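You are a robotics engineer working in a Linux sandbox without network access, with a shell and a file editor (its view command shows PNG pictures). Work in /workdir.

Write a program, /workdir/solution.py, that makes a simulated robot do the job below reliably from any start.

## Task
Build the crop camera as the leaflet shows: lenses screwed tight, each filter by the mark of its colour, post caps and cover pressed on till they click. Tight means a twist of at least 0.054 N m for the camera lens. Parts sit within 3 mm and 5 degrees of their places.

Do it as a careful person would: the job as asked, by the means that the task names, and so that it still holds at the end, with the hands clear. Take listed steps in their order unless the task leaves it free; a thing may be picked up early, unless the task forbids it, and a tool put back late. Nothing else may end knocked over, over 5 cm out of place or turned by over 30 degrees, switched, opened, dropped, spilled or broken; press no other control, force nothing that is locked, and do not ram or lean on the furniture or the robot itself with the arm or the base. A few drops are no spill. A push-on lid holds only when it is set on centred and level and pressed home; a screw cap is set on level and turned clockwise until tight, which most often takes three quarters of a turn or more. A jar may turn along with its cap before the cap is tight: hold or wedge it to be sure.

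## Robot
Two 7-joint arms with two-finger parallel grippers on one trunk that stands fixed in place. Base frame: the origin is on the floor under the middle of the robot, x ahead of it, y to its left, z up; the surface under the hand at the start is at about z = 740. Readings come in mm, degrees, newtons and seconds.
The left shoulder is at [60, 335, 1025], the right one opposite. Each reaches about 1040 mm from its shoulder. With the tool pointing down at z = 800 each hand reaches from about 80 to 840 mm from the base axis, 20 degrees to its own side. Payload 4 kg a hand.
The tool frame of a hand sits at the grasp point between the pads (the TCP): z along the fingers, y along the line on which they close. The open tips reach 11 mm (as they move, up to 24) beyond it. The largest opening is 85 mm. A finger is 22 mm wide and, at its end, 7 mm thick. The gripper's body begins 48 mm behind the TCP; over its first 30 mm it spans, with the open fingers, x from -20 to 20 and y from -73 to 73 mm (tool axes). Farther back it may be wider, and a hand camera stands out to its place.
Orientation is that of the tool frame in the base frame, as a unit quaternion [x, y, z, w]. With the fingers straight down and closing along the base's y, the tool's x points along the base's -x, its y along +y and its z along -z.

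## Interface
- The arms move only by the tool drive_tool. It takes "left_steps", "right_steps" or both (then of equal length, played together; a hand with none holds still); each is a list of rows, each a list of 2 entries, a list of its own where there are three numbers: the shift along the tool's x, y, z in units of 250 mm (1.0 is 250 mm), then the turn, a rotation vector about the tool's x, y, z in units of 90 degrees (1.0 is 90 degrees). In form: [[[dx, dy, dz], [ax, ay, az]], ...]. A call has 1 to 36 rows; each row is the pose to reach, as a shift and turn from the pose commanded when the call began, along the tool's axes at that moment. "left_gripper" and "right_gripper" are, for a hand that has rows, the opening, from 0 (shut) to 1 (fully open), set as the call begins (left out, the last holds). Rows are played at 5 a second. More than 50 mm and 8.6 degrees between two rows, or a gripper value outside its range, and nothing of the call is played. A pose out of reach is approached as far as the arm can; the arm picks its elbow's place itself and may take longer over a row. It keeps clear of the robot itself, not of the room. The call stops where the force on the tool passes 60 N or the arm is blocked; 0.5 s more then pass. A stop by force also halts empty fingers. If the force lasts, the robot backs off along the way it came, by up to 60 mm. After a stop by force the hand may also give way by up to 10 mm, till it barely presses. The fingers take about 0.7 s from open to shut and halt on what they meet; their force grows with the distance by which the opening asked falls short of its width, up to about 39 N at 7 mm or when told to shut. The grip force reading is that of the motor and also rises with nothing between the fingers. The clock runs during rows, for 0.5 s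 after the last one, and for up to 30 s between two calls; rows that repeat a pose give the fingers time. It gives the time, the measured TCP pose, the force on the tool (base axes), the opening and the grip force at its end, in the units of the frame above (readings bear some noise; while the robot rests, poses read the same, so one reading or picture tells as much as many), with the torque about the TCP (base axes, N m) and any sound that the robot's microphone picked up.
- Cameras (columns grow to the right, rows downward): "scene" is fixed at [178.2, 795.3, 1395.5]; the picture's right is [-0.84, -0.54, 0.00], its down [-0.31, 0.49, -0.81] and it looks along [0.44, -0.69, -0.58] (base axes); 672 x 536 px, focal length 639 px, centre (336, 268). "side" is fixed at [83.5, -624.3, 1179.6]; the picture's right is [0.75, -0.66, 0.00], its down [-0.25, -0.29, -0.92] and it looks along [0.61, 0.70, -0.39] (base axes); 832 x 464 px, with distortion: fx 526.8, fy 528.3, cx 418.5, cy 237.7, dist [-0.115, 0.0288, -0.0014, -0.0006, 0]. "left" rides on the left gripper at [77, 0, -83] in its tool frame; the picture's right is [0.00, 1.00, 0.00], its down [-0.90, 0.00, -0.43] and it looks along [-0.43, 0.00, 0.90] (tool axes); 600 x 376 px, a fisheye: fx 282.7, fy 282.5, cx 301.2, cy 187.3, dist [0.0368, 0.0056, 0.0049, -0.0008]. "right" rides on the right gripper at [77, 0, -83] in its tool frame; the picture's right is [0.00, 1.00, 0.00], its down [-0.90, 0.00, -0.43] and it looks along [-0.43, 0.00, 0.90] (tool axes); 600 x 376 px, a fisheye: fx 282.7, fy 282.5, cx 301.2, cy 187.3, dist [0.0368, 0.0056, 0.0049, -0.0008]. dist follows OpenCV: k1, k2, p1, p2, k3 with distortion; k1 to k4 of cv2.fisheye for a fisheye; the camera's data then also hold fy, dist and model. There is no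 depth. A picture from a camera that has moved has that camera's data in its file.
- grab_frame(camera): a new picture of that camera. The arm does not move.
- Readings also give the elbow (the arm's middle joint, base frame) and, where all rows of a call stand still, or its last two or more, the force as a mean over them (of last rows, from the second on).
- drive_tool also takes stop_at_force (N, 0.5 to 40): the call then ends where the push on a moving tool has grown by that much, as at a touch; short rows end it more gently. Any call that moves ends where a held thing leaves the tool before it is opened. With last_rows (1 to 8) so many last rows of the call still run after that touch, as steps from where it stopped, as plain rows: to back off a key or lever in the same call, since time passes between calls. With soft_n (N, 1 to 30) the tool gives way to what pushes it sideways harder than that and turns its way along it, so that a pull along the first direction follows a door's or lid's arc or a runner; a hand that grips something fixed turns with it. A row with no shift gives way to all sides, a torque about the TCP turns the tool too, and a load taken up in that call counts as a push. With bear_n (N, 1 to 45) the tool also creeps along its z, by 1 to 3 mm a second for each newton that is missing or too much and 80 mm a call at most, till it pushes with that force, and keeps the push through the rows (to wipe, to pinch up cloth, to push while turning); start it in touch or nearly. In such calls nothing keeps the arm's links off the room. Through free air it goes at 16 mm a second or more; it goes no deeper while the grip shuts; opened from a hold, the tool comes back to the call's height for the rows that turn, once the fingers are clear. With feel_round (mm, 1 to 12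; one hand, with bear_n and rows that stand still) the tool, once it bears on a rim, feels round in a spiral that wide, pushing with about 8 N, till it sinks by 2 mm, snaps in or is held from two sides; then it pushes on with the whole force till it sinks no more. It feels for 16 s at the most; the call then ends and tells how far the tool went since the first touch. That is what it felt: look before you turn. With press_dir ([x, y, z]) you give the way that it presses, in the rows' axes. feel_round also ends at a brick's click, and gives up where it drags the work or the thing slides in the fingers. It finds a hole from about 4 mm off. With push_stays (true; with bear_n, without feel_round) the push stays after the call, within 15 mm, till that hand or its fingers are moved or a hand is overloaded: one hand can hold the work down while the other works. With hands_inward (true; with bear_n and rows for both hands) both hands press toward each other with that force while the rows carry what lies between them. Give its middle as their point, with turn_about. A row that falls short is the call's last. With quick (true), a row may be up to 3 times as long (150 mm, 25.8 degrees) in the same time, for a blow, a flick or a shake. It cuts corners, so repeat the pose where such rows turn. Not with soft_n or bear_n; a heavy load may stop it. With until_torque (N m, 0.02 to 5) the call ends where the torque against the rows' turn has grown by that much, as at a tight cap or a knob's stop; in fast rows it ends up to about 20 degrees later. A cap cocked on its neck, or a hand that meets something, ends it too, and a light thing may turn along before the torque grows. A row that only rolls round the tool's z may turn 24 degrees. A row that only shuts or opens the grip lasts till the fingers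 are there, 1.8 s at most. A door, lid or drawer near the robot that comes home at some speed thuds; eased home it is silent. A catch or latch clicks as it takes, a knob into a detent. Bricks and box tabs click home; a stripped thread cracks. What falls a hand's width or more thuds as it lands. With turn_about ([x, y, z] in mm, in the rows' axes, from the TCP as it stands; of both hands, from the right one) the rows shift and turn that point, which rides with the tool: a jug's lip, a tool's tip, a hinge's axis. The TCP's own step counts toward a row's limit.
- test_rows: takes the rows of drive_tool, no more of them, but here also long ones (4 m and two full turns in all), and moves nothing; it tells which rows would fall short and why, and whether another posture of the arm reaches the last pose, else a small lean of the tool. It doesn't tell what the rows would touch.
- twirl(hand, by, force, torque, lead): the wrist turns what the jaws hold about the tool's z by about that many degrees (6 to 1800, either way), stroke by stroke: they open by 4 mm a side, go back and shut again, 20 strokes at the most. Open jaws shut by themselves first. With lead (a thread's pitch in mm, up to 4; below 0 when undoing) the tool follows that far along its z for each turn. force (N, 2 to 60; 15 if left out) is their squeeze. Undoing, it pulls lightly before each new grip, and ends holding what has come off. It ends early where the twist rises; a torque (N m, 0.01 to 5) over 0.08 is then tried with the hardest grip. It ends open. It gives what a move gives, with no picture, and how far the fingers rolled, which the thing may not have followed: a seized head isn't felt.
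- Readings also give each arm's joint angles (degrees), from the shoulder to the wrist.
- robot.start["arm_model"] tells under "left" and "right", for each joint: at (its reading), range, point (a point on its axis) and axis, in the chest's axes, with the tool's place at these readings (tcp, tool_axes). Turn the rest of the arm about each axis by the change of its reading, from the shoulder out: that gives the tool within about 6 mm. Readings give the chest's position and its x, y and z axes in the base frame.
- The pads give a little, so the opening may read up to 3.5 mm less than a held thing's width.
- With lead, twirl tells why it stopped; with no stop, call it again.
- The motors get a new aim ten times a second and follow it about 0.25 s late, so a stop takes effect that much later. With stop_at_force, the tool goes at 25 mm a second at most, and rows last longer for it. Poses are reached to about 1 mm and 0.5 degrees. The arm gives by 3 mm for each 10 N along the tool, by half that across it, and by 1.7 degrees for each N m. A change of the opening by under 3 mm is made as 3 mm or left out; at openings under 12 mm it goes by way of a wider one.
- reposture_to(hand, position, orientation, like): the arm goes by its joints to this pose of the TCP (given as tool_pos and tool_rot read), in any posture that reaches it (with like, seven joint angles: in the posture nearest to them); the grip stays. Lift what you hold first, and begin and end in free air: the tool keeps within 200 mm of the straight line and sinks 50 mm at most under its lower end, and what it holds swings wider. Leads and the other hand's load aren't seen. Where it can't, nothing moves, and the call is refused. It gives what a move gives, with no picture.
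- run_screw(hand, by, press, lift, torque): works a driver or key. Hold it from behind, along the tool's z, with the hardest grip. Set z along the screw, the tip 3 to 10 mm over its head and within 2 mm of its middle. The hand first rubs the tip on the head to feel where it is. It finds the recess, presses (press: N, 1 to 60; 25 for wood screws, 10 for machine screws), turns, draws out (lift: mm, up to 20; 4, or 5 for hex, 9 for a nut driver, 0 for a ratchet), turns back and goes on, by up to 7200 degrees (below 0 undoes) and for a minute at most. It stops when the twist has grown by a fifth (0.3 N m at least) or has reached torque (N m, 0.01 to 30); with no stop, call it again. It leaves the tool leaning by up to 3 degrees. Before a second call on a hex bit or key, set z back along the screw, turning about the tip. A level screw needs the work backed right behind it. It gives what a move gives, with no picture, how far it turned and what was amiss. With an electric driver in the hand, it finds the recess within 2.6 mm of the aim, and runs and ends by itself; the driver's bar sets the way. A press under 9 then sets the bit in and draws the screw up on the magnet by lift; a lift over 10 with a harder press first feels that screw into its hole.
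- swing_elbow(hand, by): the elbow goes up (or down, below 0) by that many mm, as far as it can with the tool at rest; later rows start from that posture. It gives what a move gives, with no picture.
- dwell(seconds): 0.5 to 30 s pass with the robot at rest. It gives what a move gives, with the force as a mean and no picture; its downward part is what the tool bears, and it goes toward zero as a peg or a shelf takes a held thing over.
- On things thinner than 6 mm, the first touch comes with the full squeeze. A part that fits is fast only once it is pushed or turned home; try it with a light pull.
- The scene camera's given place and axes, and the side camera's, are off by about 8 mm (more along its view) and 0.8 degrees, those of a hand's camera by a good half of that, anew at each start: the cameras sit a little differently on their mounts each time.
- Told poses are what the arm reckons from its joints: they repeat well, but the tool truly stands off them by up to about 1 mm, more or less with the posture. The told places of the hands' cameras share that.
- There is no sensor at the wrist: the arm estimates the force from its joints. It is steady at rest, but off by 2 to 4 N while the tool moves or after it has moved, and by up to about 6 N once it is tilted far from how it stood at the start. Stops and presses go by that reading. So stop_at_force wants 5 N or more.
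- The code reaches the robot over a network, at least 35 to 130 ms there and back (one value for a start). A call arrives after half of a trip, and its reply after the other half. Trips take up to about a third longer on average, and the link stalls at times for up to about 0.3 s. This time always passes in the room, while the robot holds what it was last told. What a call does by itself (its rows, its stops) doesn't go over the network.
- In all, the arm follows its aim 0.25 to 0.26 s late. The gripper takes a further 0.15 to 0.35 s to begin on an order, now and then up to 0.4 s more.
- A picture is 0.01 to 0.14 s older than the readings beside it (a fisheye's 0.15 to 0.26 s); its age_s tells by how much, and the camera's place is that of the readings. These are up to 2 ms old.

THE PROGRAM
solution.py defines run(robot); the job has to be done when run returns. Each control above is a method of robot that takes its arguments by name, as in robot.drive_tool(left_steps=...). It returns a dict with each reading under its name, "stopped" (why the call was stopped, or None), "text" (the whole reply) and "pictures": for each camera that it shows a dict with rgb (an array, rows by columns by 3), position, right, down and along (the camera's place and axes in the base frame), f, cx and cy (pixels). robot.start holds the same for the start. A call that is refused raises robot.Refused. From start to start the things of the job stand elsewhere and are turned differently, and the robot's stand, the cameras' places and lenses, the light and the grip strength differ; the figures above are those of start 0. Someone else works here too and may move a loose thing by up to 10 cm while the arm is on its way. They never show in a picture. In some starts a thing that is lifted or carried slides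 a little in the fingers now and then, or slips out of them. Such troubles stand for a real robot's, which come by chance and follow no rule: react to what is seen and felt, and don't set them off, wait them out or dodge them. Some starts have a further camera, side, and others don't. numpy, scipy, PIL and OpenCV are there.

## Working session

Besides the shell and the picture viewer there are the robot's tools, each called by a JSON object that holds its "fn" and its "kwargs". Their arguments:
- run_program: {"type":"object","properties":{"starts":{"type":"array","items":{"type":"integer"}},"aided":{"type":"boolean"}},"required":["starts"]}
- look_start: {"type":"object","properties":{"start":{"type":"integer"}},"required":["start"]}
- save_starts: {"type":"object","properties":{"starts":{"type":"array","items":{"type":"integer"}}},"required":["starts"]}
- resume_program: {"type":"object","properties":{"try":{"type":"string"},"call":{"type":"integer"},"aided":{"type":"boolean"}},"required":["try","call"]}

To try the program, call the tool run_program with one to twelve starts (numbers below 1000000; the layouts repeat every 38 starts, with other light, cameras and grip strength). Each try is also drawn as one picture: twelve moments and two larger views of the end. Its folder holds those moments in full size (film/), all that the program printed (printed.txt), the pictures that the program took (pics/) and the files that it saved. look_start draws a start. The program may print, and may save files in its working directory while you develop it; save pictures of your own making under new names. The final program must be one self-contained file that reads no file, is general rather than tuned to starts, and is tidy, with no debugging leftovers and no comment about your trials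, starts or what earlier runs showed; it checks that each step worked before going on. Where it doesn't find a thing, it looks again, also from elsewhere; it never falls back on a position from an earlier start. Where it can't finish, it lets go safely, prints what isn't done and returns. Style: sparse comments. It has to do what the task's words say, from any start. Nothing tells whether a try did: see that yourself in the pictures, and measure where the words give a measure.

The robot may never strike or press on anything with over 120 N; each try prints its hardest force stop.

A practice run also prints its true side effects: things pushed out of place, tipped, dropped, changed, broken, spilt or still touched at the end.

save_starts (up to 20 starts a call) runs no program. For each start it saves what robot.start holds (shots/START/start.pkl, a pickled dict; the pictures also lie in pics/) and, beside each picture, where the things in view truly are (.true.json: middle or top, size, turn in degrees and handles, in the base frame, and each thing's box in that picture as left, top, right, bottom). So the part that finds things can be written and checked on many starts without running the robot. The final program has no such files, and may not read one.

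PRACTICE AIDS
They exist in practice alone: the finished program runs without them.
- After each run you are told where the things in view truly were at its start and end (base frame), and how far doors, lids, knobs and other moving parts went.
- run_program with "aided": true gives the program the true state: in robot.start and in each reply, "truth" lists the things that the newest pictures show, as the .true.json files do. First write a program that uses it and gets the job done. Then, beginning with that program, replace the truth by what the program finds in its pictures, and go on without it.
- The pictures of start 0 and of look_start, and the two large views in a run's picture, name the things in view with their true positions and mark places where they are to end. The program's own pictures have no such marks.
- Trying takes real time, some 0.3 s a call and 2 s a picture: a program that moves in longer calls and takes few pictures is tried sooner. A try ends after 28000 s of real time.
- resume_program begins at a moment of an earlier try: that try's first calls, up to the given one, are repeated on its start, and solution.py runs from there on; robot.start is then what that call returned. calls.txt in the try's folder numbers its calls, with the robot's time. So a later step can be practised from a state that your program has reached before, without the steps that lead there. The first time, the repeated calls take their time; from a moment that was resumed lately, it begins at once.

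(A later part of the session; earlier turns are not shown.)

```bash
cd /workdir && ls runs | tail -15 && ls runs/023_start1004 && cat runs/023_start1004/printed.txt && tail -80 runs/023_start1004/calls.txt | cut -c1-220
```

```text
022_start79
022_start80
022_start81
023_start1000
023_start1001
023_start1002
023_start1003
023_start1004
023_start1005
023_start1006
023_start1007
023_start1008
023_start1009
023_start1010
023_start1011
calls.txt
film
film.png
pics
printed.txt
solution.py
Stopped: the cover does not click. Not done: cover.
538 1009.0 s drive_tool
539 1010.5 s drive_tool
540 1011.9 s drive_tool
541 1013.3 s drive_tool
542 1014.7 s drive_tool
543 1016.0 s drive_tool
544 1017.5 s drive_tool
545 1018.9 s drive_tool
546 1021.0 s drive_tool
547 1022.5 s drive_tool
548 1023.8 s drive_tool
549 1027.3 s drive_tool
550 1028.7 s drive_tool
551 1030.1 s drive_tool
552 1031.5 s drive_tool
553 1032.9 s drive_tool
554 1034.3 s drive_tool
555 1035.7 s drive_tool
556 1037.1 s drive_tool
557 1038.5 s drive_tool
558 1039.9 s drive_tool
559 1042.1 s drive_tool
560 1043.8 s drive_tool
561 1045.4 s drive_tool
562 1045.5 s grab_frame
563 1049.4 s drive_tool
564 1049.5 s grab_frame
565 1058.2 s drive_tool
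566 1067.4 s drive_tool
567 1067.5 s grab_frame
568 1074.5 s drive_tool
569 1074.6 s grab_frame
570 1076.6 s drive_tool
571 1077.6 s drive_tool
572 1079.8 s drive_tool
573 1081.7 s drive_tool
574 1083.7 s drive_tool
575 1083.8 s grab_frame
576 1085.3 s drive_tool
577 1085.4 s grab_frame
578 1087.1 s drive_tool
579 1087.2 s grab_frame
580 1088.7 s drive_tool
581 1094.5 s drive_tool
582 1095.8 s drive_tool
583 1097.4 s drive_tool
584 1099.3 s drive_tool
585 1099.5 s grab_frame
586 1101.2 s drive_tool
587 1104.2 s drive_tool
588 1105.6 s drive_tool
589 1107.0 s drive_tool
590 1108.4 s drive_tool
591 1109.8 s drive_tool
592 1111.2 s drive_tool
593 1112.6 s drive_tool
594 1114.0 s drive_tool
595 1115.4 s drive_tool
596 1116.8 s drive_tool
597 1119.0 s drive_tool
598 1120.7 s drive_tool
599 1121.9 s drive_tool
600 1125.3 s drive_tool
601 1126.7 s drive_tool
602 1128.1 s drive_tool
603 1129.5 s drive_tool
604 1130.9 s drive_tool
605 1132.3 s drive_tool
606 1133.7 s drive_tool
607 1135.1 s drive_tool
608 1136.5 s drive_tool
609 1137.9 s drive_tool
610 1140.1 s drive_tool
611 1141.3 s drive_tool
612 1142.9 s drive_tool
613 1143.0 s grab_frame
614 1146.9 s drive_tool
615 1147.0 s grab_frame
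616 1155.3 s drive_tool
617 1158.2 s drive_tool
```

View /workdir/runs/023_start1004/film.png

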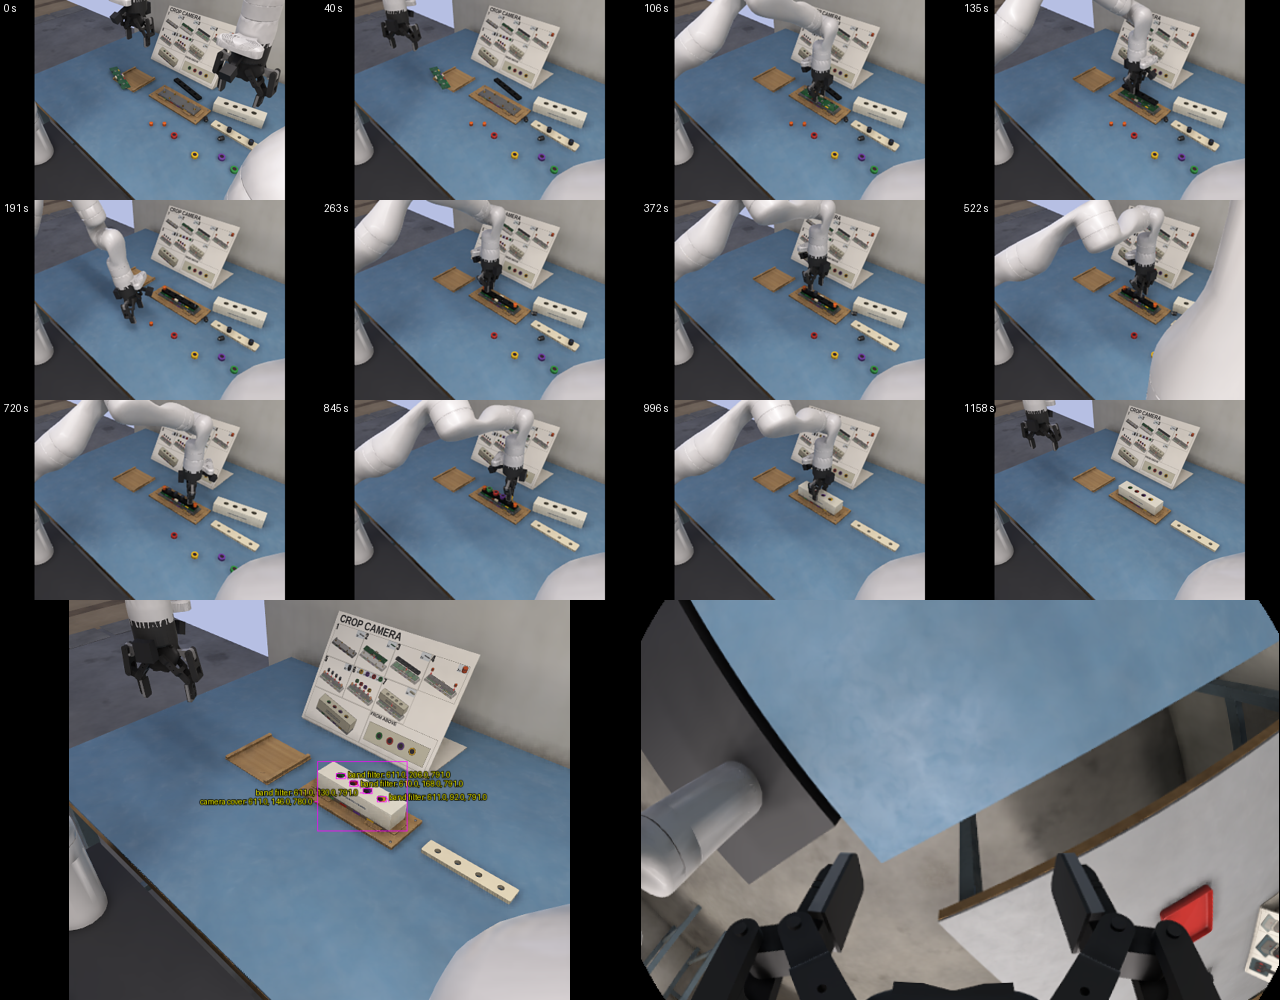

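```bash
cd /workdir && wc -l src/*.py && cat src/f_job.py
```

```text
  304 src/a_geom.py
  180 src/b_vision.py
  395 src/c_find.py
  283 src/d_arm.py
  181 src/e_plan.py
  534 src/f_job.py
  159 src/z_dev.py
 2036 total


# ---------------------------------------------------------------- the job

STOCK = {COVER: 1, RACK: 1, BOARD: 1, MOUNT: 1, TRAY: 1, **dict.fromkeys(FILTERS.values(), 1), CAP: 2, LENS: 4}
OUTLOOKS = ((0, 12, 490, 230), (90, 15, 600, 300), (180, 20, 720, 260))


def apart(a, b):
    """How far two poses differ, with a degree counted as a millimetre."""
    return norm(spot(a) - spot(b)) + np.degrees(np.arccos(np.clip(
        ((a[..., :3, :3] * b[..., :3, :3]).sum((-1, -2)) - 1) / 2, -1, 1)))


class Job:
    def __init__(self, robot):
        self.arms = [Arm(robot, side) for side in ("left", "right")]
        self.busy = None
        self.built, self.loose = [], []
        self.on_table = None

    @property
    def frame(self):
        return self.built[1].pose

    def things(self, without=None):
        return [thing for thing in self.built + self.loose if thing is not without]

    def known(self, shape):
        return [thing for thing in self.loose if thing.shape is shape]

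    def missing(self, shape):
        return STOCK[shape] - sum(thing.shape is shape for thing in self.things())

    def terrain(self, skip=None):
        return Terrain(self.things(), skip, TABLE if self.built else TABLE + 60)

    def use(self, arm):
        if self.busy not in (None, arm):
            self.park(self.busy)
        self.busy = arm
        return arm

    def park(self, arm):
        place = np.array([380, 450 * arm.sign, 1000])
        twist = np.clip(arm.twist(arm.aim), -120, 120)
        arm.travel(at(place, down(heading(place - arm.shoulder) + 180 + twist)), self.terrain())

    def nearest_arm(self, point):
        return self.use(min(self.arms, key=lambda arm: max(norm(point - arm.shoulder), 700) - (arm is self.busy)))

    # looking

    def look_around(self, round_=0):
        views = []
        for arm in sorted(self.arms, key=lambda arm: arm is not self.busy):
            for yaw, pitch, x, y in OUTLOOKS:
                attitude = down(arm.sign * (yaw + 20 * (round_ % 2)), pitch)
                eye = np.array([x, y * arm.sign, 1060]) - (round_ % 3) * np.array([15, 60 * arm.sign, 20])
                self.use(arm).travel(at(eye - spot(attitude @ CAMERA), attitude), self.terrain(), 85)
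                views.append((arm, arm.look()))
        return views

    def look_at(self, arm, point, height, twist, slant=0):
        terrain = self.terrain()
        self.use(arm).travel(arm.overlook(point, height, twist, slant, terrain), terrain, 85)
        return arm.look()

    def look_closely(self, arm, part, twist):
        """A cap or filter that lies on its side is seen aslant, so that one of its ends shows."""
        if not lying(part) or part.shape is LENS:
            return self.look_at(arm, part.position, 145 if part.shape.round else 190, np.clip(twist, -140, 140))
        along = wrap(2 * (heading(part.pose[:, 2]) - heading(part.position - arm.shoulder))) / 2
        twists = [turned for turned in (along - 180, along, along + 180) if abs(turned) <= 140]
        return self.look_at(arm, part.position, 130, min(twists, key=lambda turned: abs(turned - twist)), 32)

    def get_bearings(self, round_):
        """Finds the jig, calibrates both hand cameras on it and then finds everything else."""
        self.built, self.loose = [], []
        for arm in self.arms:
            arm.offset = np.eye(4)
        taken = self.look_around(round_)
        views = [view for _, view in taken]
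        self.on_table = table_top(views)
        jig = find_jig(views, self.on_table)
        self.loose = [thing for thing in [find_leaflet(views)] if thing]
        for arm in sorted(self.arms, key=lambda arm: arm is not self.busy):
            twists = np.array([110, 0, -110]) * np.copysign(1, arm.twist(arm.aim))
            close = [self.look_at(arm, jig.position, height, twist) for height, twist in zip((230, 190, 220), twists)]
            arm.offset, jig = camera_offset(close + [view for owner, view in taken if owner is arm], jig)
            note("calibrated", arm.side, spot(arm.offset), turn_of(arm.offset), jig)  # dev
            taken += [(arm, view) for view in close]
        self.built = [jig, Thing(BACK, jig.pose)]
        self.take_stock([View(view.picture, view.tool, view.opening, arm.offset) for arm, view in taken])

    def take_stock(self, views, area=BENCH_AREA):
        """Searches the pictures for the things whose place is not known."""
        for shape in STOCK:
            missing = self.missing(shape)
            if missing > 0 and shape.round:
                self.loose += find_small(shape, views, self.things(), self.on_table, missing, area)
            elif missing > 0:
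                self.loose += find_long(shape, views, self.things(), self.on_table, area)
        note("stock", *self.loose)  # dev

    def search_work(self, shape, views):
        """Looks on top of the work for a part that is missing, or that only seems to lie beside the work."""
        rival = None if self.missing(shape) else self.known(shape)[-1]
        if rival and (rival.quality > 0.6 or not rival.near(self.built[1], 20)):
            return
        for found in find_perched(shape, views, self.things(rival), self.frame):
            if not rival or found.near(rival, 10) and found.quality > rival.quality:
                self.loose = [thing for thing in self.loose if thing is not rival] + [found]
                note("fallen", found, views=views)  # dev

    def update(self, things, views):
        """Measures things anew and forgets those that are gone."""
        for thing in things:
            again = remeasure(thing, nearest_views(views, thing, 2), self.things(thing))
            note("update", again, views=views)  # dev
            if again.quality > 0.25:
                thing.pose, thing.quality = again.pose, again.quality
            else:
                self.loose.remove(thing)

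    def survey(self, round_):
        views = [view for _, view in self.look_around(round_)]
        self.update([thing for thing in self.loose if thing.shape in STOCK], views)
        self.take_stock(views)

    def search(self, arm, point, shape):
        """Looks round a point from two sides for a part, and for whatever else is missing."""
        twist = np.clip(arm.twist(arm.aim), -140, 140)
        views = [self.look_at(arm, point, 240, turned) for turned in (twist, twist - np.copysign(100, twist))]
        self.update([thing for thing in self.loose if thing.shape in LEAD and norm(thing.position - point) < 160
                     and max(view.share_seen(thing) for view in views) > 0.9], views)
        self.take_stock(views, (point[:2] - 280, point[:2] + 280))
        if self.built[0].near(Thing(shape, shift(point)), 30):
            self.search_work(shape, views)

    def inspect(self, arm, part, views):
        """Takes a close look at a part and its neighbours; if it has gone, searches round about."""
        self.update([thing for thing in self.loose if thing is part or (
            thing.shape in LEAD and thing.near(part, 40) and views[0].share_seen(thing) > 0.9)], views)
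        note("evidence", evidence(part, views[0], self.things()))  # dev
        if part in self.loose and evidence(part, views[0], self.things()) < 0.17:
            self.loose.remove(part)
        if part not in self.loose:
            self.search(arm, part.position, part.shape)
            raise Trouble(f"the {part.shape.name} is not where it was")

    def measure_work(self, view, load=()):
        """Finds the camera under construction again, as this arm sees it."""
        for group, play in ((self.built, 2.5), (self.built[1:], 0.4)):
            result = fit(group, [view], (play, play, 0.2, 0.05, 0.05, play / 5), self.things() + list(load), 2 + play)
            if result.quality > 0.25:
                motion = on_jig(result.motion @ self.frame) @ inverse(self.frame)
                for thing in group:
                    thing.pose = motion @ thing.pose
            note("work", result.quality, result.count, Thing(JIG, self.frame))  # dev
        note(draw=self.built, views=[view], others=self.things() + list(load))  # dev

    def measure_load(self, arm, view):
        arm.check_load()
        found = find_load(arm.load.moved(view.tool), view, self.things())
        note("load", found, "change", spot(inverse(view.tool) @ found.pose) - arm.load.position, views=[view])  # dev
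        if found.quality > 0.3:
            arm.load = found.moved(inverse(view.tool))
        return arm.load.moved(view.tool)

    # handling

    def plan_grasp(self, parts, seat, preference):
        """The part and grasp that lead to the seat, or else to a better place on the table."""
        plans = []
        for detour, part in product((0, 5), parts):
            if min((plan[0] for plan in plans), default=np.inf) > 6 or not detour:
                terrain = self.terrain(part)
                goals = (table_goals(part, terrain, self.on_table, self.arms) if detour
                         else seat_goals(part.shape, self.frame @ seat))
                grasp = choose_grasp(self.arms, part, goals, terrain, preference)
                plans.append((grasp.cost + detour - part.quality, part, grasp))
                note("plan", detour, grasp.cost, grasp.arm and grasp.arm.side, grasp.pose)  # dev
        cost, part, grasp = min(plans, key=lambda plan: plan[0])
        if not np.isfinite(cost):
            self.loose = [thing for thing in self.loose if thing not in parts]
            raise Trouble(f"no way to take the {part.shape.name}")
        return part, grasp

    def approach(self, parts, seat):
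        """Brings a hand over one of the parts, having looked at that part from two places."""
        part, grasp = self.plan_grasp(parts, seat, lambda arm, poses: 0.5 * (arm is not self.busy))
        overview = axis = None
        for _ in range(7):
            if not overview or lying(part) and abs(part.pose[:3, 2] @ axis) < 0.8:
                axis = part.pose[:3, 2]
                overview = self.look_closely(grasp.arm, part, grasp.arm.twist(grasp.pose))
                self.inspect(grasp.arm, part, [overview])
                continue
            first = grasp
            _, grasp = self.plan_grasp([part], seat, lambda other, poses: 3 * (other is not first.arm) + np.minimum(
                np.maximum(apart(poses, first.pose) - 20, 0) / 15, 3))
            before, arm = part.pose, self.use(grasp.arm)
            terrain = self.terrain()
            arm.travel(arm.in_reach(terrain.hover(grasp.pose, grasp.opening)), terrain, 85)
            self.inspect(arm, part, [arm.look(), overview])
            if norm(part.position - spot(before)) < 3 and angle(part.pose[:3, 2], before[:3, 2]) < 7:
                pivot = swing(before[:3, 2], part.pose[:3, 2]) if part.shape.round else part.pose @ inverse(before)
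                motion = turn(Z * turn_of(pivot)[2]) @ shift(-spot(before))
                return part, grasp._replace(pose=shift(part.position[:2], before[2, 3]) @ motion @ grasp.pose)
        raise Trouble(f"cannot get over the {part.shape.name}")

    def pick(self, parts, seat):
        part, (_, arm, goal, width, opening) = self.approach(parts, seat)
        self.loose.remove(part)
        arm.grip(opening)
        arm.move(raised(goal, 22), 15, rest=1)
        if all(arm.creep(goal) > 2.5 for _ in range(2)):
            raise Trouble(f"the fingers do not get down round the {part.shape.name}")
        arm.grip(0)
        if not -3.5 < arm.opening - width < (2.5 if part.shape.round else 7):
            arm.grip(opening)
            raise Trouble(f"the {part.shape.name} is not in the fingers")
        arm.load = Thing(part.shape, settled(part.shape, inverse(arm.pose) @ part.pose, arm.opening < width + 0.3))
        arm.width = width
        arm.drive([raised(goal, height) for height in (4, 9, 16, 26, 38, 38, 38)])
        self.measure_load(arm, arm.look())
        return arm

    def choose(self, arm, goals):
        """Where the held part can be brought, or None."""
        terrain, load = self.terrain(), arm.load
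        for leeway in (0, 1.2):
            _, goal = choose_goal(arm, load.shape, load.pose, arm.width, goals, terrain, arm.aim, leeway=leeway)
            note("goal", _, goal @ inverse(arm.load.pose) if goal is not None else None)  # dev
            if goal is not None:
                return goal

    def let_go(self, arm):
        """Opens and draws back. Returns the part where it was left."""
        part, arm.load = arm.load.moved(arm.pose), None
        arm.grip(arm.width + (7 if arm.width < 40 else 14))
        arm.drive(arm.line([raised(arm.aim, 45)], 10))
        return part

    def put_down(self, arm):
        for _ in range(3):
            goal = self.choose(arm, table_goals(arm.load.moved(arm.aim), self.terrain(), self.on_table, self.arms))
            if goal is None:
                raise Trouble(f"nowhere to put the {arm.load.shape.name}")
            hover = shift(Z * 20) @ goal @ inverse(arm.load.pose)
            arm.travel(hover, self.terrain())
            self.measure_load(arm, arm.look())
            if apart(shift(Z * 20) @ goal @ inverse(arm.load.pose), hover) < 12:
                break
        arm.move(shift(Z * 15) @ goal @ inverse(arm.load.pose))
        arm.creep(shift(Z * -8) @ goal @ inverse(arm.load.pose), 5)
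        part = self.let_go(arm)
        note("DETOUR", part.shape.name)  # dev
        part.handled = True
        self.loose.append(part)

    def line_up(self, arm, seat):
        """Brings the held part just over its seat. Returns the tool's pose with the part seated, or None."""
        shape = arm.load.shape
        for _ in range(4):
            goal = self.choose(arm, seat_goals(shape, self.frame @ seat))
            if goal is None:
                return None
            local = inverse(self.frame) @ goal

            def tool(height):
                return shift(Z * height) @ self.frame @ local @ inverse(arm.load.pose)

            arm.travel(tool(LEAD[shape] + 22), self.terrain())
            for height in (LEAD[shape] + 6, LEAD[shape] + 4):
                before = tool(0)
                view = arm.look()
                self.measure_work(view, [self.measure_load(arm, view)])
                if apart(tool(0), before) > 10:
                    break
                arm.move(tool(height), 10, rest=2)
            else:
                return tool(0)
        raise Trouble(f"the {shape.name} does not stay put in the fingers")

    def set_in(self, arm, seat):
        """Lowers the held part into its seat, unless the grip does not allow that."""
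        shape = arm.load.shape
        slack = {LENS: 0.7, COVER: 3}.get(shape, 2.2)
        for _ in range(2):
            tool = self.line_up(arm, seat)
            if tool is None:
                return False
            for force in (6, 11):
                arm.creep(shift(Z * -5) @ tool, force, 2)
                arm.check_load()
                note("down", arm.pose[2, 3] - tool[2, 3])  # dev
                if arm.pose[2, 3] - tool[2, 3] < slack:
                    return True
            arm.feel(3, 12)
            note("felt", spot(arm.pose) - spot(tool))  # dev
            # A lens that has found its thread would take the mount along if it were drawn back.
            allowance = 9 if shape is LENS else slack
            if arm.pose[2, 3] - tool[2, 3] < allowance and norm(arm.pose[:2, 3] - tool[:2, 3]) < 6:
                return True
            arm.move(shift(Z * (LEAD[shape] + 22)) @ at(spot(arm.pose), tool), 8)
        raise Trouble(f"the {shape.name} does not go in")

    def check_seat(self, arm, part):
        """Makes sure by sight that a part sits where it should; one that is a little cocked is pressed down."""
        shape, twist = part.shape, np.clip(arm.twist(arm.aim), -140, 140)
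        arm.move(arm.aim, opening=85, rest=4)
        for turned in (None, twist, twist - np.copysign(90, twist)):
            view = arm.look() if turned is None else self.look_at(arm, part.position, 140 + shape.length / 4, turned)
            if facing(part, view) < 0.45:
                continue
            self.measure_work(view)
            found = refine(part, [view], (2, 2, 2, 3, 3, 2), self.things(part), 4)
            error = found.position - part.position
            seen = found.quality > 0.3 and likeness(found, [view]) > 0.5 if shape.round else found.quality > 0.2
            note("check", found, error, facing(part, view), seen, views=[view])  # dev
            if seen and norm(error) < 4.5:
                if norm(error[:2]) < 2.5 and angle(found.pose[:3, 2], Z) < (12 if shape is LENS else 4):
                    return True
                self.press(arm, part, 12)
            note("UNSURE")  # dev
        return False

    def recover(self):
        """Gets the working hand clear and empty, and looks for what it may have lost."""
        arm = self.busy
        arm.aim = arm.pose
        lost = arm.lost_load()
        if lost:
            lost, arm.load = arm.load.moved(arm.pose), None
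        if not arm.load:
            arm.grip(arm.opening + 6)
        if arm.pose[2, 3] < TABLE + 110:
            arm.move(arm.in_reach(raised(arm.pose, 40)), 12)
        if arm.load:
            self.put_down(arm)
        if lost:
            self.search(arm, np.r_[lost.position[:2], TABLE], lost.shape)

    def persist(self, step, tries):
        """Runs a step until it works."""
        for round_ in range(tries):
            try:
                if round_:
                    self.recover()
                return step(round_)
            except Trouble as trouble:
                note("TROUBLE", str(trouble))  # dev
                last = trouble
        raise last

    # the steps

    def locate(self, shape, round_):
        """Looks over the whole table, and then on top of the work, for parts of a kind."""
        self.survey(round_)
        if self.missing(shape):
            self.search(self.nearest_arm(spot(self.frame)), spot(self.frame), shape)

    def bring(self, shape, seat):
        """Brings a part of that kind to a seat, by way of the table if it has to be turned or taken anew."""
        for _ in range(4):
            if not self.known(shape):
                raise Trouble(f"the {shape.name} is not found")
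            for part in self.known(shape):
                if norm(part.position - spot(self.frame @ seat)) < 3 and angle(part.pose[:3, 2], Z) < 6 and shape.round:
                    self.loose.remove(part)
                    return
            arm = self.pick(self.known(shape), seat)
            if self.set_in(arm, seat):
                self.let_go(arm)
                return
            self.put_down(arm)
        raise Trouble(f"no grip is found that brings the {shape.name} to its place")

    def fit_part(self, shape, place):
        seat = shift(place, 0, SEATS[shape][0])

        def attempt(round_):
            if round_ % 4 == 3 or round_ and self.missing(shape) or not self.known(shape):
                self.locate(shape, round_)
            self.bring(shape, seat)
            part = Thing(shape, self.frame @ seat)
            self.built.append(part)
            if not self.check_seat(self.busy, part):
                self.reject(part)
                raise Trouble(f"the {shape.name} does not sit in its place")
            return part

        return self.persist(attempt, 9)

    def reject(self, part):
        self.built.remove(part)
        self.search(self.busy, part.position, part.shape)

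    def install(self, shape, place, fasten):
        """Fits a part and fastens it. One that will not fasten is taken out and fitted anew."""
        def attempt(round_):
            part = self.fit_part(shape, place)
            try:
                fasten(part)
            except Trouble:
                self.recover()
                self.reject(part)
                raise
            part.pose = part.pose @ shift(Z * np.diff(SEATS[shape]))

        self.persist(attempt, 3)

    def press(self, arm, part, force):
        """Presses on a part with the shut fingertips, up to that force or until something clicks."""
        twist = np.clip(arm.twist(arm.aim), -140, 140)
        pose = arm.upright(part.position + Z * part.shape.top, twist, 0)
        arm.travel(shift(Z * 20) @ pose, self.terrain(), 0)
        arm.creep(shift(Z * -6) @ pose, step=2)
        while not arm.clicked and norm(arm.force) < force and arm.pose[2, 3] > pose[2, 3] - 8:
            arm.move(shift(Z * -3.5) @ arm.aim, 1.5, rest=1)
        arm.move(shift(Z * 25) @ pose, 8)

    def press_home(self, part):
        def attempt(round_):
            if not any(arm.clicked for arm in self.arms):
                self.press(self.nearest_arm(part.position), part, 50)
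            if not any(arm.clicked for arm in self.arms):
                raise Trouble(f"the {part.shape.name} does not click")

        self.persist(attempt, 2)
        for arm in self.arms:
            arm.clicked = False

    def tighten(self, lens):
        """Runs a lens down its thread in long strokes, then twists it tight."""
        strokes = [0, 1, 2, 3]

        def attempt(round_):
            arm = self.nearest_arm(lens.position)

            def pose(twist, depth):
                return arm.upright(lens.position + Z * (2 - depth), twist, 18)

            def slant(twist):
                """How far the fingers are from closing across the mount, where they have most room."""
                return abs(wrap(2 * (yaw_of(pose(twist, 0)) - heading(self.frame[:, 0])))) / 2

            start = min(range(100, 156, 5), key=lambda twist: sum(50 < slant(twist - k) < 76 for k in (0, 255)))
            arm.travel(shift(Z * 30) @ pose(start, 0), self.terrain(), 50)
            self.measure_work(arm.look())
            arm.move(shift(Z * 14) @ pose(start, 0), opening=24, rest=3)
            while strokes:
                self.take_lens(arm, pose(start, 0.7 * strokes.pop(0)))
                arm.spin(255, 0.7)
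                arm.grip(23)
                arm.move(shift(Z * 12) @ arm.aim)
                if strokes:
                    arm.spin(-255)
            last = min(range(-70, 111, 5), key=lambda twist: slant(twist - 40))
            for _ in range(6):
                arm.spin(wrap(arm.twist(arm.aim)) - last)
                self.take_lens(arm, pose(last, 2.8), None)
                reply = arm.call("twirl", hand=arm.side, by=80, force=15, torque=0.15, lead=1)
                arm.aim = arm.pose
                arm.move(shift(Z * 14) @ arm.aim)
                if "rose to the torque" in reply["text"]:
                    return
            raise Trouble("a lens does not come tight")

        self.persist(attempt, 3)

    @staticmethod
    def take_lens(arm, pose, squeeze=15.5):
        arm.move(shift(Z * 12) @ pose)
        if arm.creep(pose, 8, 4) > 3:
            raise Trouble("the fingers do not get down round a lens")
        if squeeze:
            arm.grip(squeeze)
            if abs(arm.opening - LENS.width) > 1.3:
                arm.grip(26)
                raise Trouble("a lens is not in the fingers")

    def read_bands(self, board):
        """The colour of the board's mark at each port."""
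        def attempt(round_):
            arm = self.nearest_arm(board.position)
            twist = np.clip(arm.twist(arm.aim) + 70 * round_ * -np.sign(arm.twist(arm.aim)), -140, 140)
            view = self.look_at(arm, board.position, 170, twist)
            self.measure_work(view)
            marks = read_marks(board, [view])
            order = max(permutations(range(4)), key=lambda rows: marks[rows, range(4)].sum())
            note("marks", marks.round(2).tolist(), order)  # dev
            if np.sort(marks[order, range(4)])[1] < 0.3:
                raise Trouble("the colour marks cannot be read")
            return [list(BANDS.values())[row] for row in order]

        return self.persist(attempt, 4)

    def build(self, todo):
        self.persist(self.get_bearings, 4)
        bands = self.read_bands(self.fit_part(BOARD, 0))
        todo.remove("board")
        self.fit_part(MOUNT, 0)
        todo.remove("lens mount")
        for post in POSTS:
            self.install(CAP, post, self.press_home)
        todo.remove("post caps")
        for port in PORTS:
            self.install(LENS, port, self.tighten)
        todo.remove("lenses")
        for port, tint in zip(PORTS, bands):
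            self.fit_part(FILTERS[tint], port)
        todo.remove("filters")
        self.install(COVER, 0, self.press_home)
        todo.remove("cover")


def run(robot):
    job = Job(robot)
    todo = ["board", "lens mount", "post caps", "lenses", "filters", "cover"]
    try:
        job.build(todo)
    except Exception as trouble:
        print(f"Stopped: {trouble}. Not done: {', '.join(todo)}.")
        note("CRASH", traceback.format_exc())  # dev
    try:
        if todo:
            job.recover()
        job.park(job.busy)
    except Trouble as trouble:
        print(f"The hand could not be cleared: {trouble}.")
```

```bash
cd /workdir && ls runs/023_start1004/pics | tail -40; cat tools/build.py; cat src/z_dev.py; cat tools/dr.py
```

```text
524_left.json
524_left.png
531_left.json
531_left.png
562_left.json
562_left.png
564_left.json
564_left.png
567_left.json
567_left.png
569_left.json
569_left.png
575_left.json
575_left.png
577_left.json
577_left.png
579_left.json
579_left.png
586_left.json
586_left.png
614_left.json
614_left.png
617_left.json
617_left.png
620_left.json
620_left.png
622_left.json
622_left.png
628_left.json
628_left.png
630_left.json
630_left.png
632_left.json
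632_left.png
638_left.json
638_left.png
667_left.json
667_left.png
669_left.json
669_left.png
import sys,glob
final='final' in sys.argv
s=''.join(open(f).read() for f in sorted(glob.glob('/workdir/src/[a-y]_*.py')))
if final: s=''.join(l for l in s.splitlines(True) if not l.rstrip().endswith('# dev'))
else:
    s+=open('/workdir/src/z_dev.py').read()
    for a in sys.argv[1:]:
        import re;s=re.sub(r'(?m)^%s = .*$'%a.split('=')[0],a.replace('=',' = ',1),s)
compile(s,'solution.py','exec')
open('/workdir/solution.py','w').write(s)
print(len(s.splitlines()),'lines')


# ---- development logging
import pickle, time, traceback, os
np.set_printoptions(precision=1, suppress=True, linewidth=220)
_D = dict(n=0, shots=[], truth=[], draws=[], t=0, log=None, job=None, events=[])


LIMIT = 1700
DROPS = False


def _log(*a):
    if _D["log"] is None:
        _D["log"] = open("log.txt", "w")
    print(*a, file=_D["log"], flush=True)


def _f(v, k=1):
    return ",".join("%.*f" % (k, a) for a in np.ravel(v))


def _thing(th):
    key = {"board": "board", "lens mount": "mount", "cover": "cover", "post cap": "cap", "lens": "camera lens", "jig": "back"}.get(
        th.shape.name, "filter" if "filter" in th.shape.name else "??")
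    c = apply(th.pose, np.array([0, 0, 4.7 if th.shape is BOARD else 18 if th.shape is JIG else 0]))
    ts = sorted([t for t in _D["truth"] if key in t["name"]], key=lambda t: norm(c - t["centre"]))
    s = "<%s q%.2f %s t%.0f y%.0f" % (th.shape.name, th.quality, _f(c), angle(th.pose[:3, 2], Z),
                                     heading(-th.pose[:, 2] if th.shape.round else th.pose[:, 0]))
    if ts:
        s += " | ERR %s t%d y%d" % (_f(c - ts[0]["centre"]), ts[0]["tilt"], ts[0]["yaw"])
    return s + ">"


def _fmt(a):
    if isinstance(a, Thing):
        return _thing(a)
    if isinstance(a, np.ndarray) and a.shape == (4, 4):
        return "[%s yaw %.0f tilt %.0f roll %.0f]" % (_f(spot(a)), yaw_of(a), angle(a[:3, 2], -Z), np.degrees(np.arcsin(a[2, 1])))
    if isinstance(a, np.ndarray):
        return _f(a, 2)
    return "%.2f" % a if isinstance(a, float) else str(a)


def note(*a, views=None, draw=None, others=()):
    if a:
        _log("   ", ("\n      " if a[0] == "stock" else " ").join(_fmt(x) for x in a), "S%d" % (len(_D["shots"]) - 1) if views else "")
        if a[0] in ("TROUBLE", "UNSURE", "DETOUR"):
            _D["events"].append("#%d %s" % (_D["n"], " ".join(a)))
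    draw = draw or [x for x in a if isinstance(x, Thing)]
    if (views or a[:1] == ("stock",)) and draw:
        pack = lambda ts: [(t.shape.name, t.pose.copy(), t.quality) for t in ts]
        _D["draws"].append(dict(shot=len(_D["shots"]) - 1, tag=a[0] if a else "work", things=pack(draw),
                                others=pack([o for o in (others or _D["job"].things()) if o not in draw])))


_call = Arm.call


def _logged(self, name, **kw):
    _D["n"] += 1
    try:
        r = _call(self, name, **kw)
    except Trouble as e:
        _log("#%d" % _D["n"], self.side[0], name, "REFUSED", e)
        raise
    _D["t"] = r["time"]
    if r["time"] > LIMIT:
        raise RuntimeError("time limit")
    extra = [l.split("; the commanded")[0].replace("the force on the tool changed by as much as was asked", "force") for l in r["text"].split("\n")
             if not any(k in l for k in ("_tool_pos", "_tool_rot", "_force:", "_torque:", "_opening:", "joint angles", "_elbow", "chest ",
                                         "mean force", "finger_force", "allow a turn", "time:", "truth", "so far"))]
    _D["low"] = min(_D.get("low", 9999), self.elbow[2])
    who = [f.name for f in traceback.extract_stack()[:-1] if f.name not in ("drive", "call", "play")][-2:]
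    _log("#%d %.0fs" % (_D["n"], r["time"]), self.side[0], "/".join(who), len(kw.get(self.side + "_steps", [])), _fmt(self.pose), "F", _f(self.force, 0),
         "op", self.opening, "q %s e%.0f" % (_f(self.joints, 0), self.elbow[2]) if who[-1] in ("travel", "spin") else "",
         "T%.2f" % r[self.side + "_torque"][2] if who[-1] == "spin" or name == "twirl" else "", extra or "")
    return r


def _look(self):
    _D["n"] += 1
    r = self.robot.grab_frame(camera=self.side)
    tr = r.get("truth") or []
    names = [(t["name"], np.array(t["centre"])) for t in tr]
    _D["truth"] = tr
    _D["shots"].append(dict(pic=r["pictures"][self.side], p=spot(self.pose), R=self.pose[:3, :3], op=self.opening, q=self.joints,
                            truth=tr, hand=self.side, off=self.offset, n=_D["n"], tag=traceback.extract_stack()[-2].name))
    return View(r["pictures"][self.side], self.pose, self.opening, self.offset)


Arm.call = _logged
Arm.look = _look
_init = Job.__init__


def _job_init(self, robot):
    _init(self, robot)
    _D["job"] = self


Job.__init__ = _job_init
_run = run
_drive, _fit_part = Arm.drive, Job.fit_part


def _dropping(self, poses, opening=None, **options):
    names = [f.name for f in traceback.extract_stack()]
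    if _D.get("drop") and self.load and names[-3:-1] == ["line_up", "travel"] and "put_down" not in names:
        left = norm(spot(np.array(poses)) - spot(poses[-1]))
        k = int(np.argmax(left <= _D.pop("drop")))
        if k > 1:
            _drive(self, poses[:k - 1])
        _drive(self, poses[max(k - 1, 0):k + 2], self.opening + 15)
        self.grip(0)
        raise Trouble("DROP " + self.load.shape.name)
    return _drive(self, poses, opening, **options)


def _fit_dropping(self, shape, place):
    rng = _D.setdefault("rng", np.random.default_rng(int(abs(self.frame[:2, 3].sum() * 1000))))
    if rng.random() < (DROPS[0] if shape.round else DROPS[1]):
        _D["drop"] = rng.uniform(1, 70)
    return _fit_part(self, shape, place)


def _collect(self, todo):
    self.persist(self.get_bearings, 4)
    steps = [(BOARD, 0), (MOUNT, 0)] + [(CAP, p) for p in POSTS] + [(LENS, p) for p in PORTS] + list(zip(FILTERS.values(), PORTS)) + [(COVER, 0)]
    persist = self.persist
    self.persist = lambda step, tries: persist(step, min(tries, 4))
    for shape, place in steps:
        try:
            part = self.fit_part(shape, place)
            if shape in (CAP, COVER):
                self.press_home(part)
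        except Trouble as e:
            note("TROUBLE", "SKIPPED " + shape.name)
            if shape in (BOARD, MOUNT):
                return
            self.recover()


if DROPS:
    Arm.drive, Job.fit_part, Job.build = _dropping, _fit_dropping, _collect


def run(robot):
    t0 = time.time()
    try:
        _run(robot)
    except Exception:
        _log(traceback.format_exc())
        print(traceback.format_exc()[-150:])
    finally:
        for s in _D["shots"]:
            s["pic"] = dict(s["pic"], rgb=cv2.imencode(".png", s["pic"]["rgb"])[1])
        pickle.dump(dict(shots=_D["shots"], draws=_D["draws"]), open("shots.pkl", "wb"))
        _log("END sim %.0f real %.0f cpu %.0f elbow %.0f" % (_D["t"], time.time() - t0, time.process_time(), _D.get("low", 0)), _D["events"])
exec(open('/workdir/tools/dv.py').read())
SH={s.name:s for s in [JIG,BACK,BOARD,MOUNT,COVER,CAP,LENS,RACK,TRAY,LEAFLET,*FILTERS.values()]}
def load(run):
    D=pickle.load(open(f'/workdir/runs/{run}/shots.pkl','rb'))
    for s in D['shots']: s['pic']['rgb']=cv2.imdecode(s['pic']['rgb'],1)
    return D
def unpack(ts): return [Thing(SH[n],p,q) for n,p,q in ts]
def vw(D,i,off=None):
    s=D['shots'][i];return mkview(s,s['off'] if off is None else off)
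if __name__=='__main__':
    # dr.py run cols size item...   item = shot[:tag] or shot:raw or shot:full
    D=load(sys.argv[1]);cols=int(sys.argv[2]);size=int(sys.argv[3]);ims=[]
    for it in sys.argv[4:]:
        i,_,tag=it.partition(':');i=int(i);v=vw(D,i)
        if tag=='raw': im=cv2.resize(v.picture['rgb'],(size,size*376//600),interpolation=cv2.INTER_CUBIC);cv2.putText(im,str(i),(2,11),0,0.4,(255,255,0),1);ims.append(im);continue
        ds=[d for d in D['draws'] if d['shot']==i and (tag in('','full') or d['tag']==tag)]
        if tag=='full':
            ims.append(overlay(v,unpack(ds[-1]['things']+ds[-1]['others']),size=(size,size*376//600),full=True,text=str(i)));continue
        for d in ds:
            if tag or d['tag']!='work':
                ts=unpack(d['things']);ims.append(overlay(v,ts,[o for o in unpack(d['others']) if o.shape is not ts[0].shape or norm(o.position-ts[0].position)>12],size,text='%d %s q%.2f'%(i,d['tag'],ts[0].quality)))
    save('/workdir/v/a.png',tile(ims,cols))
```

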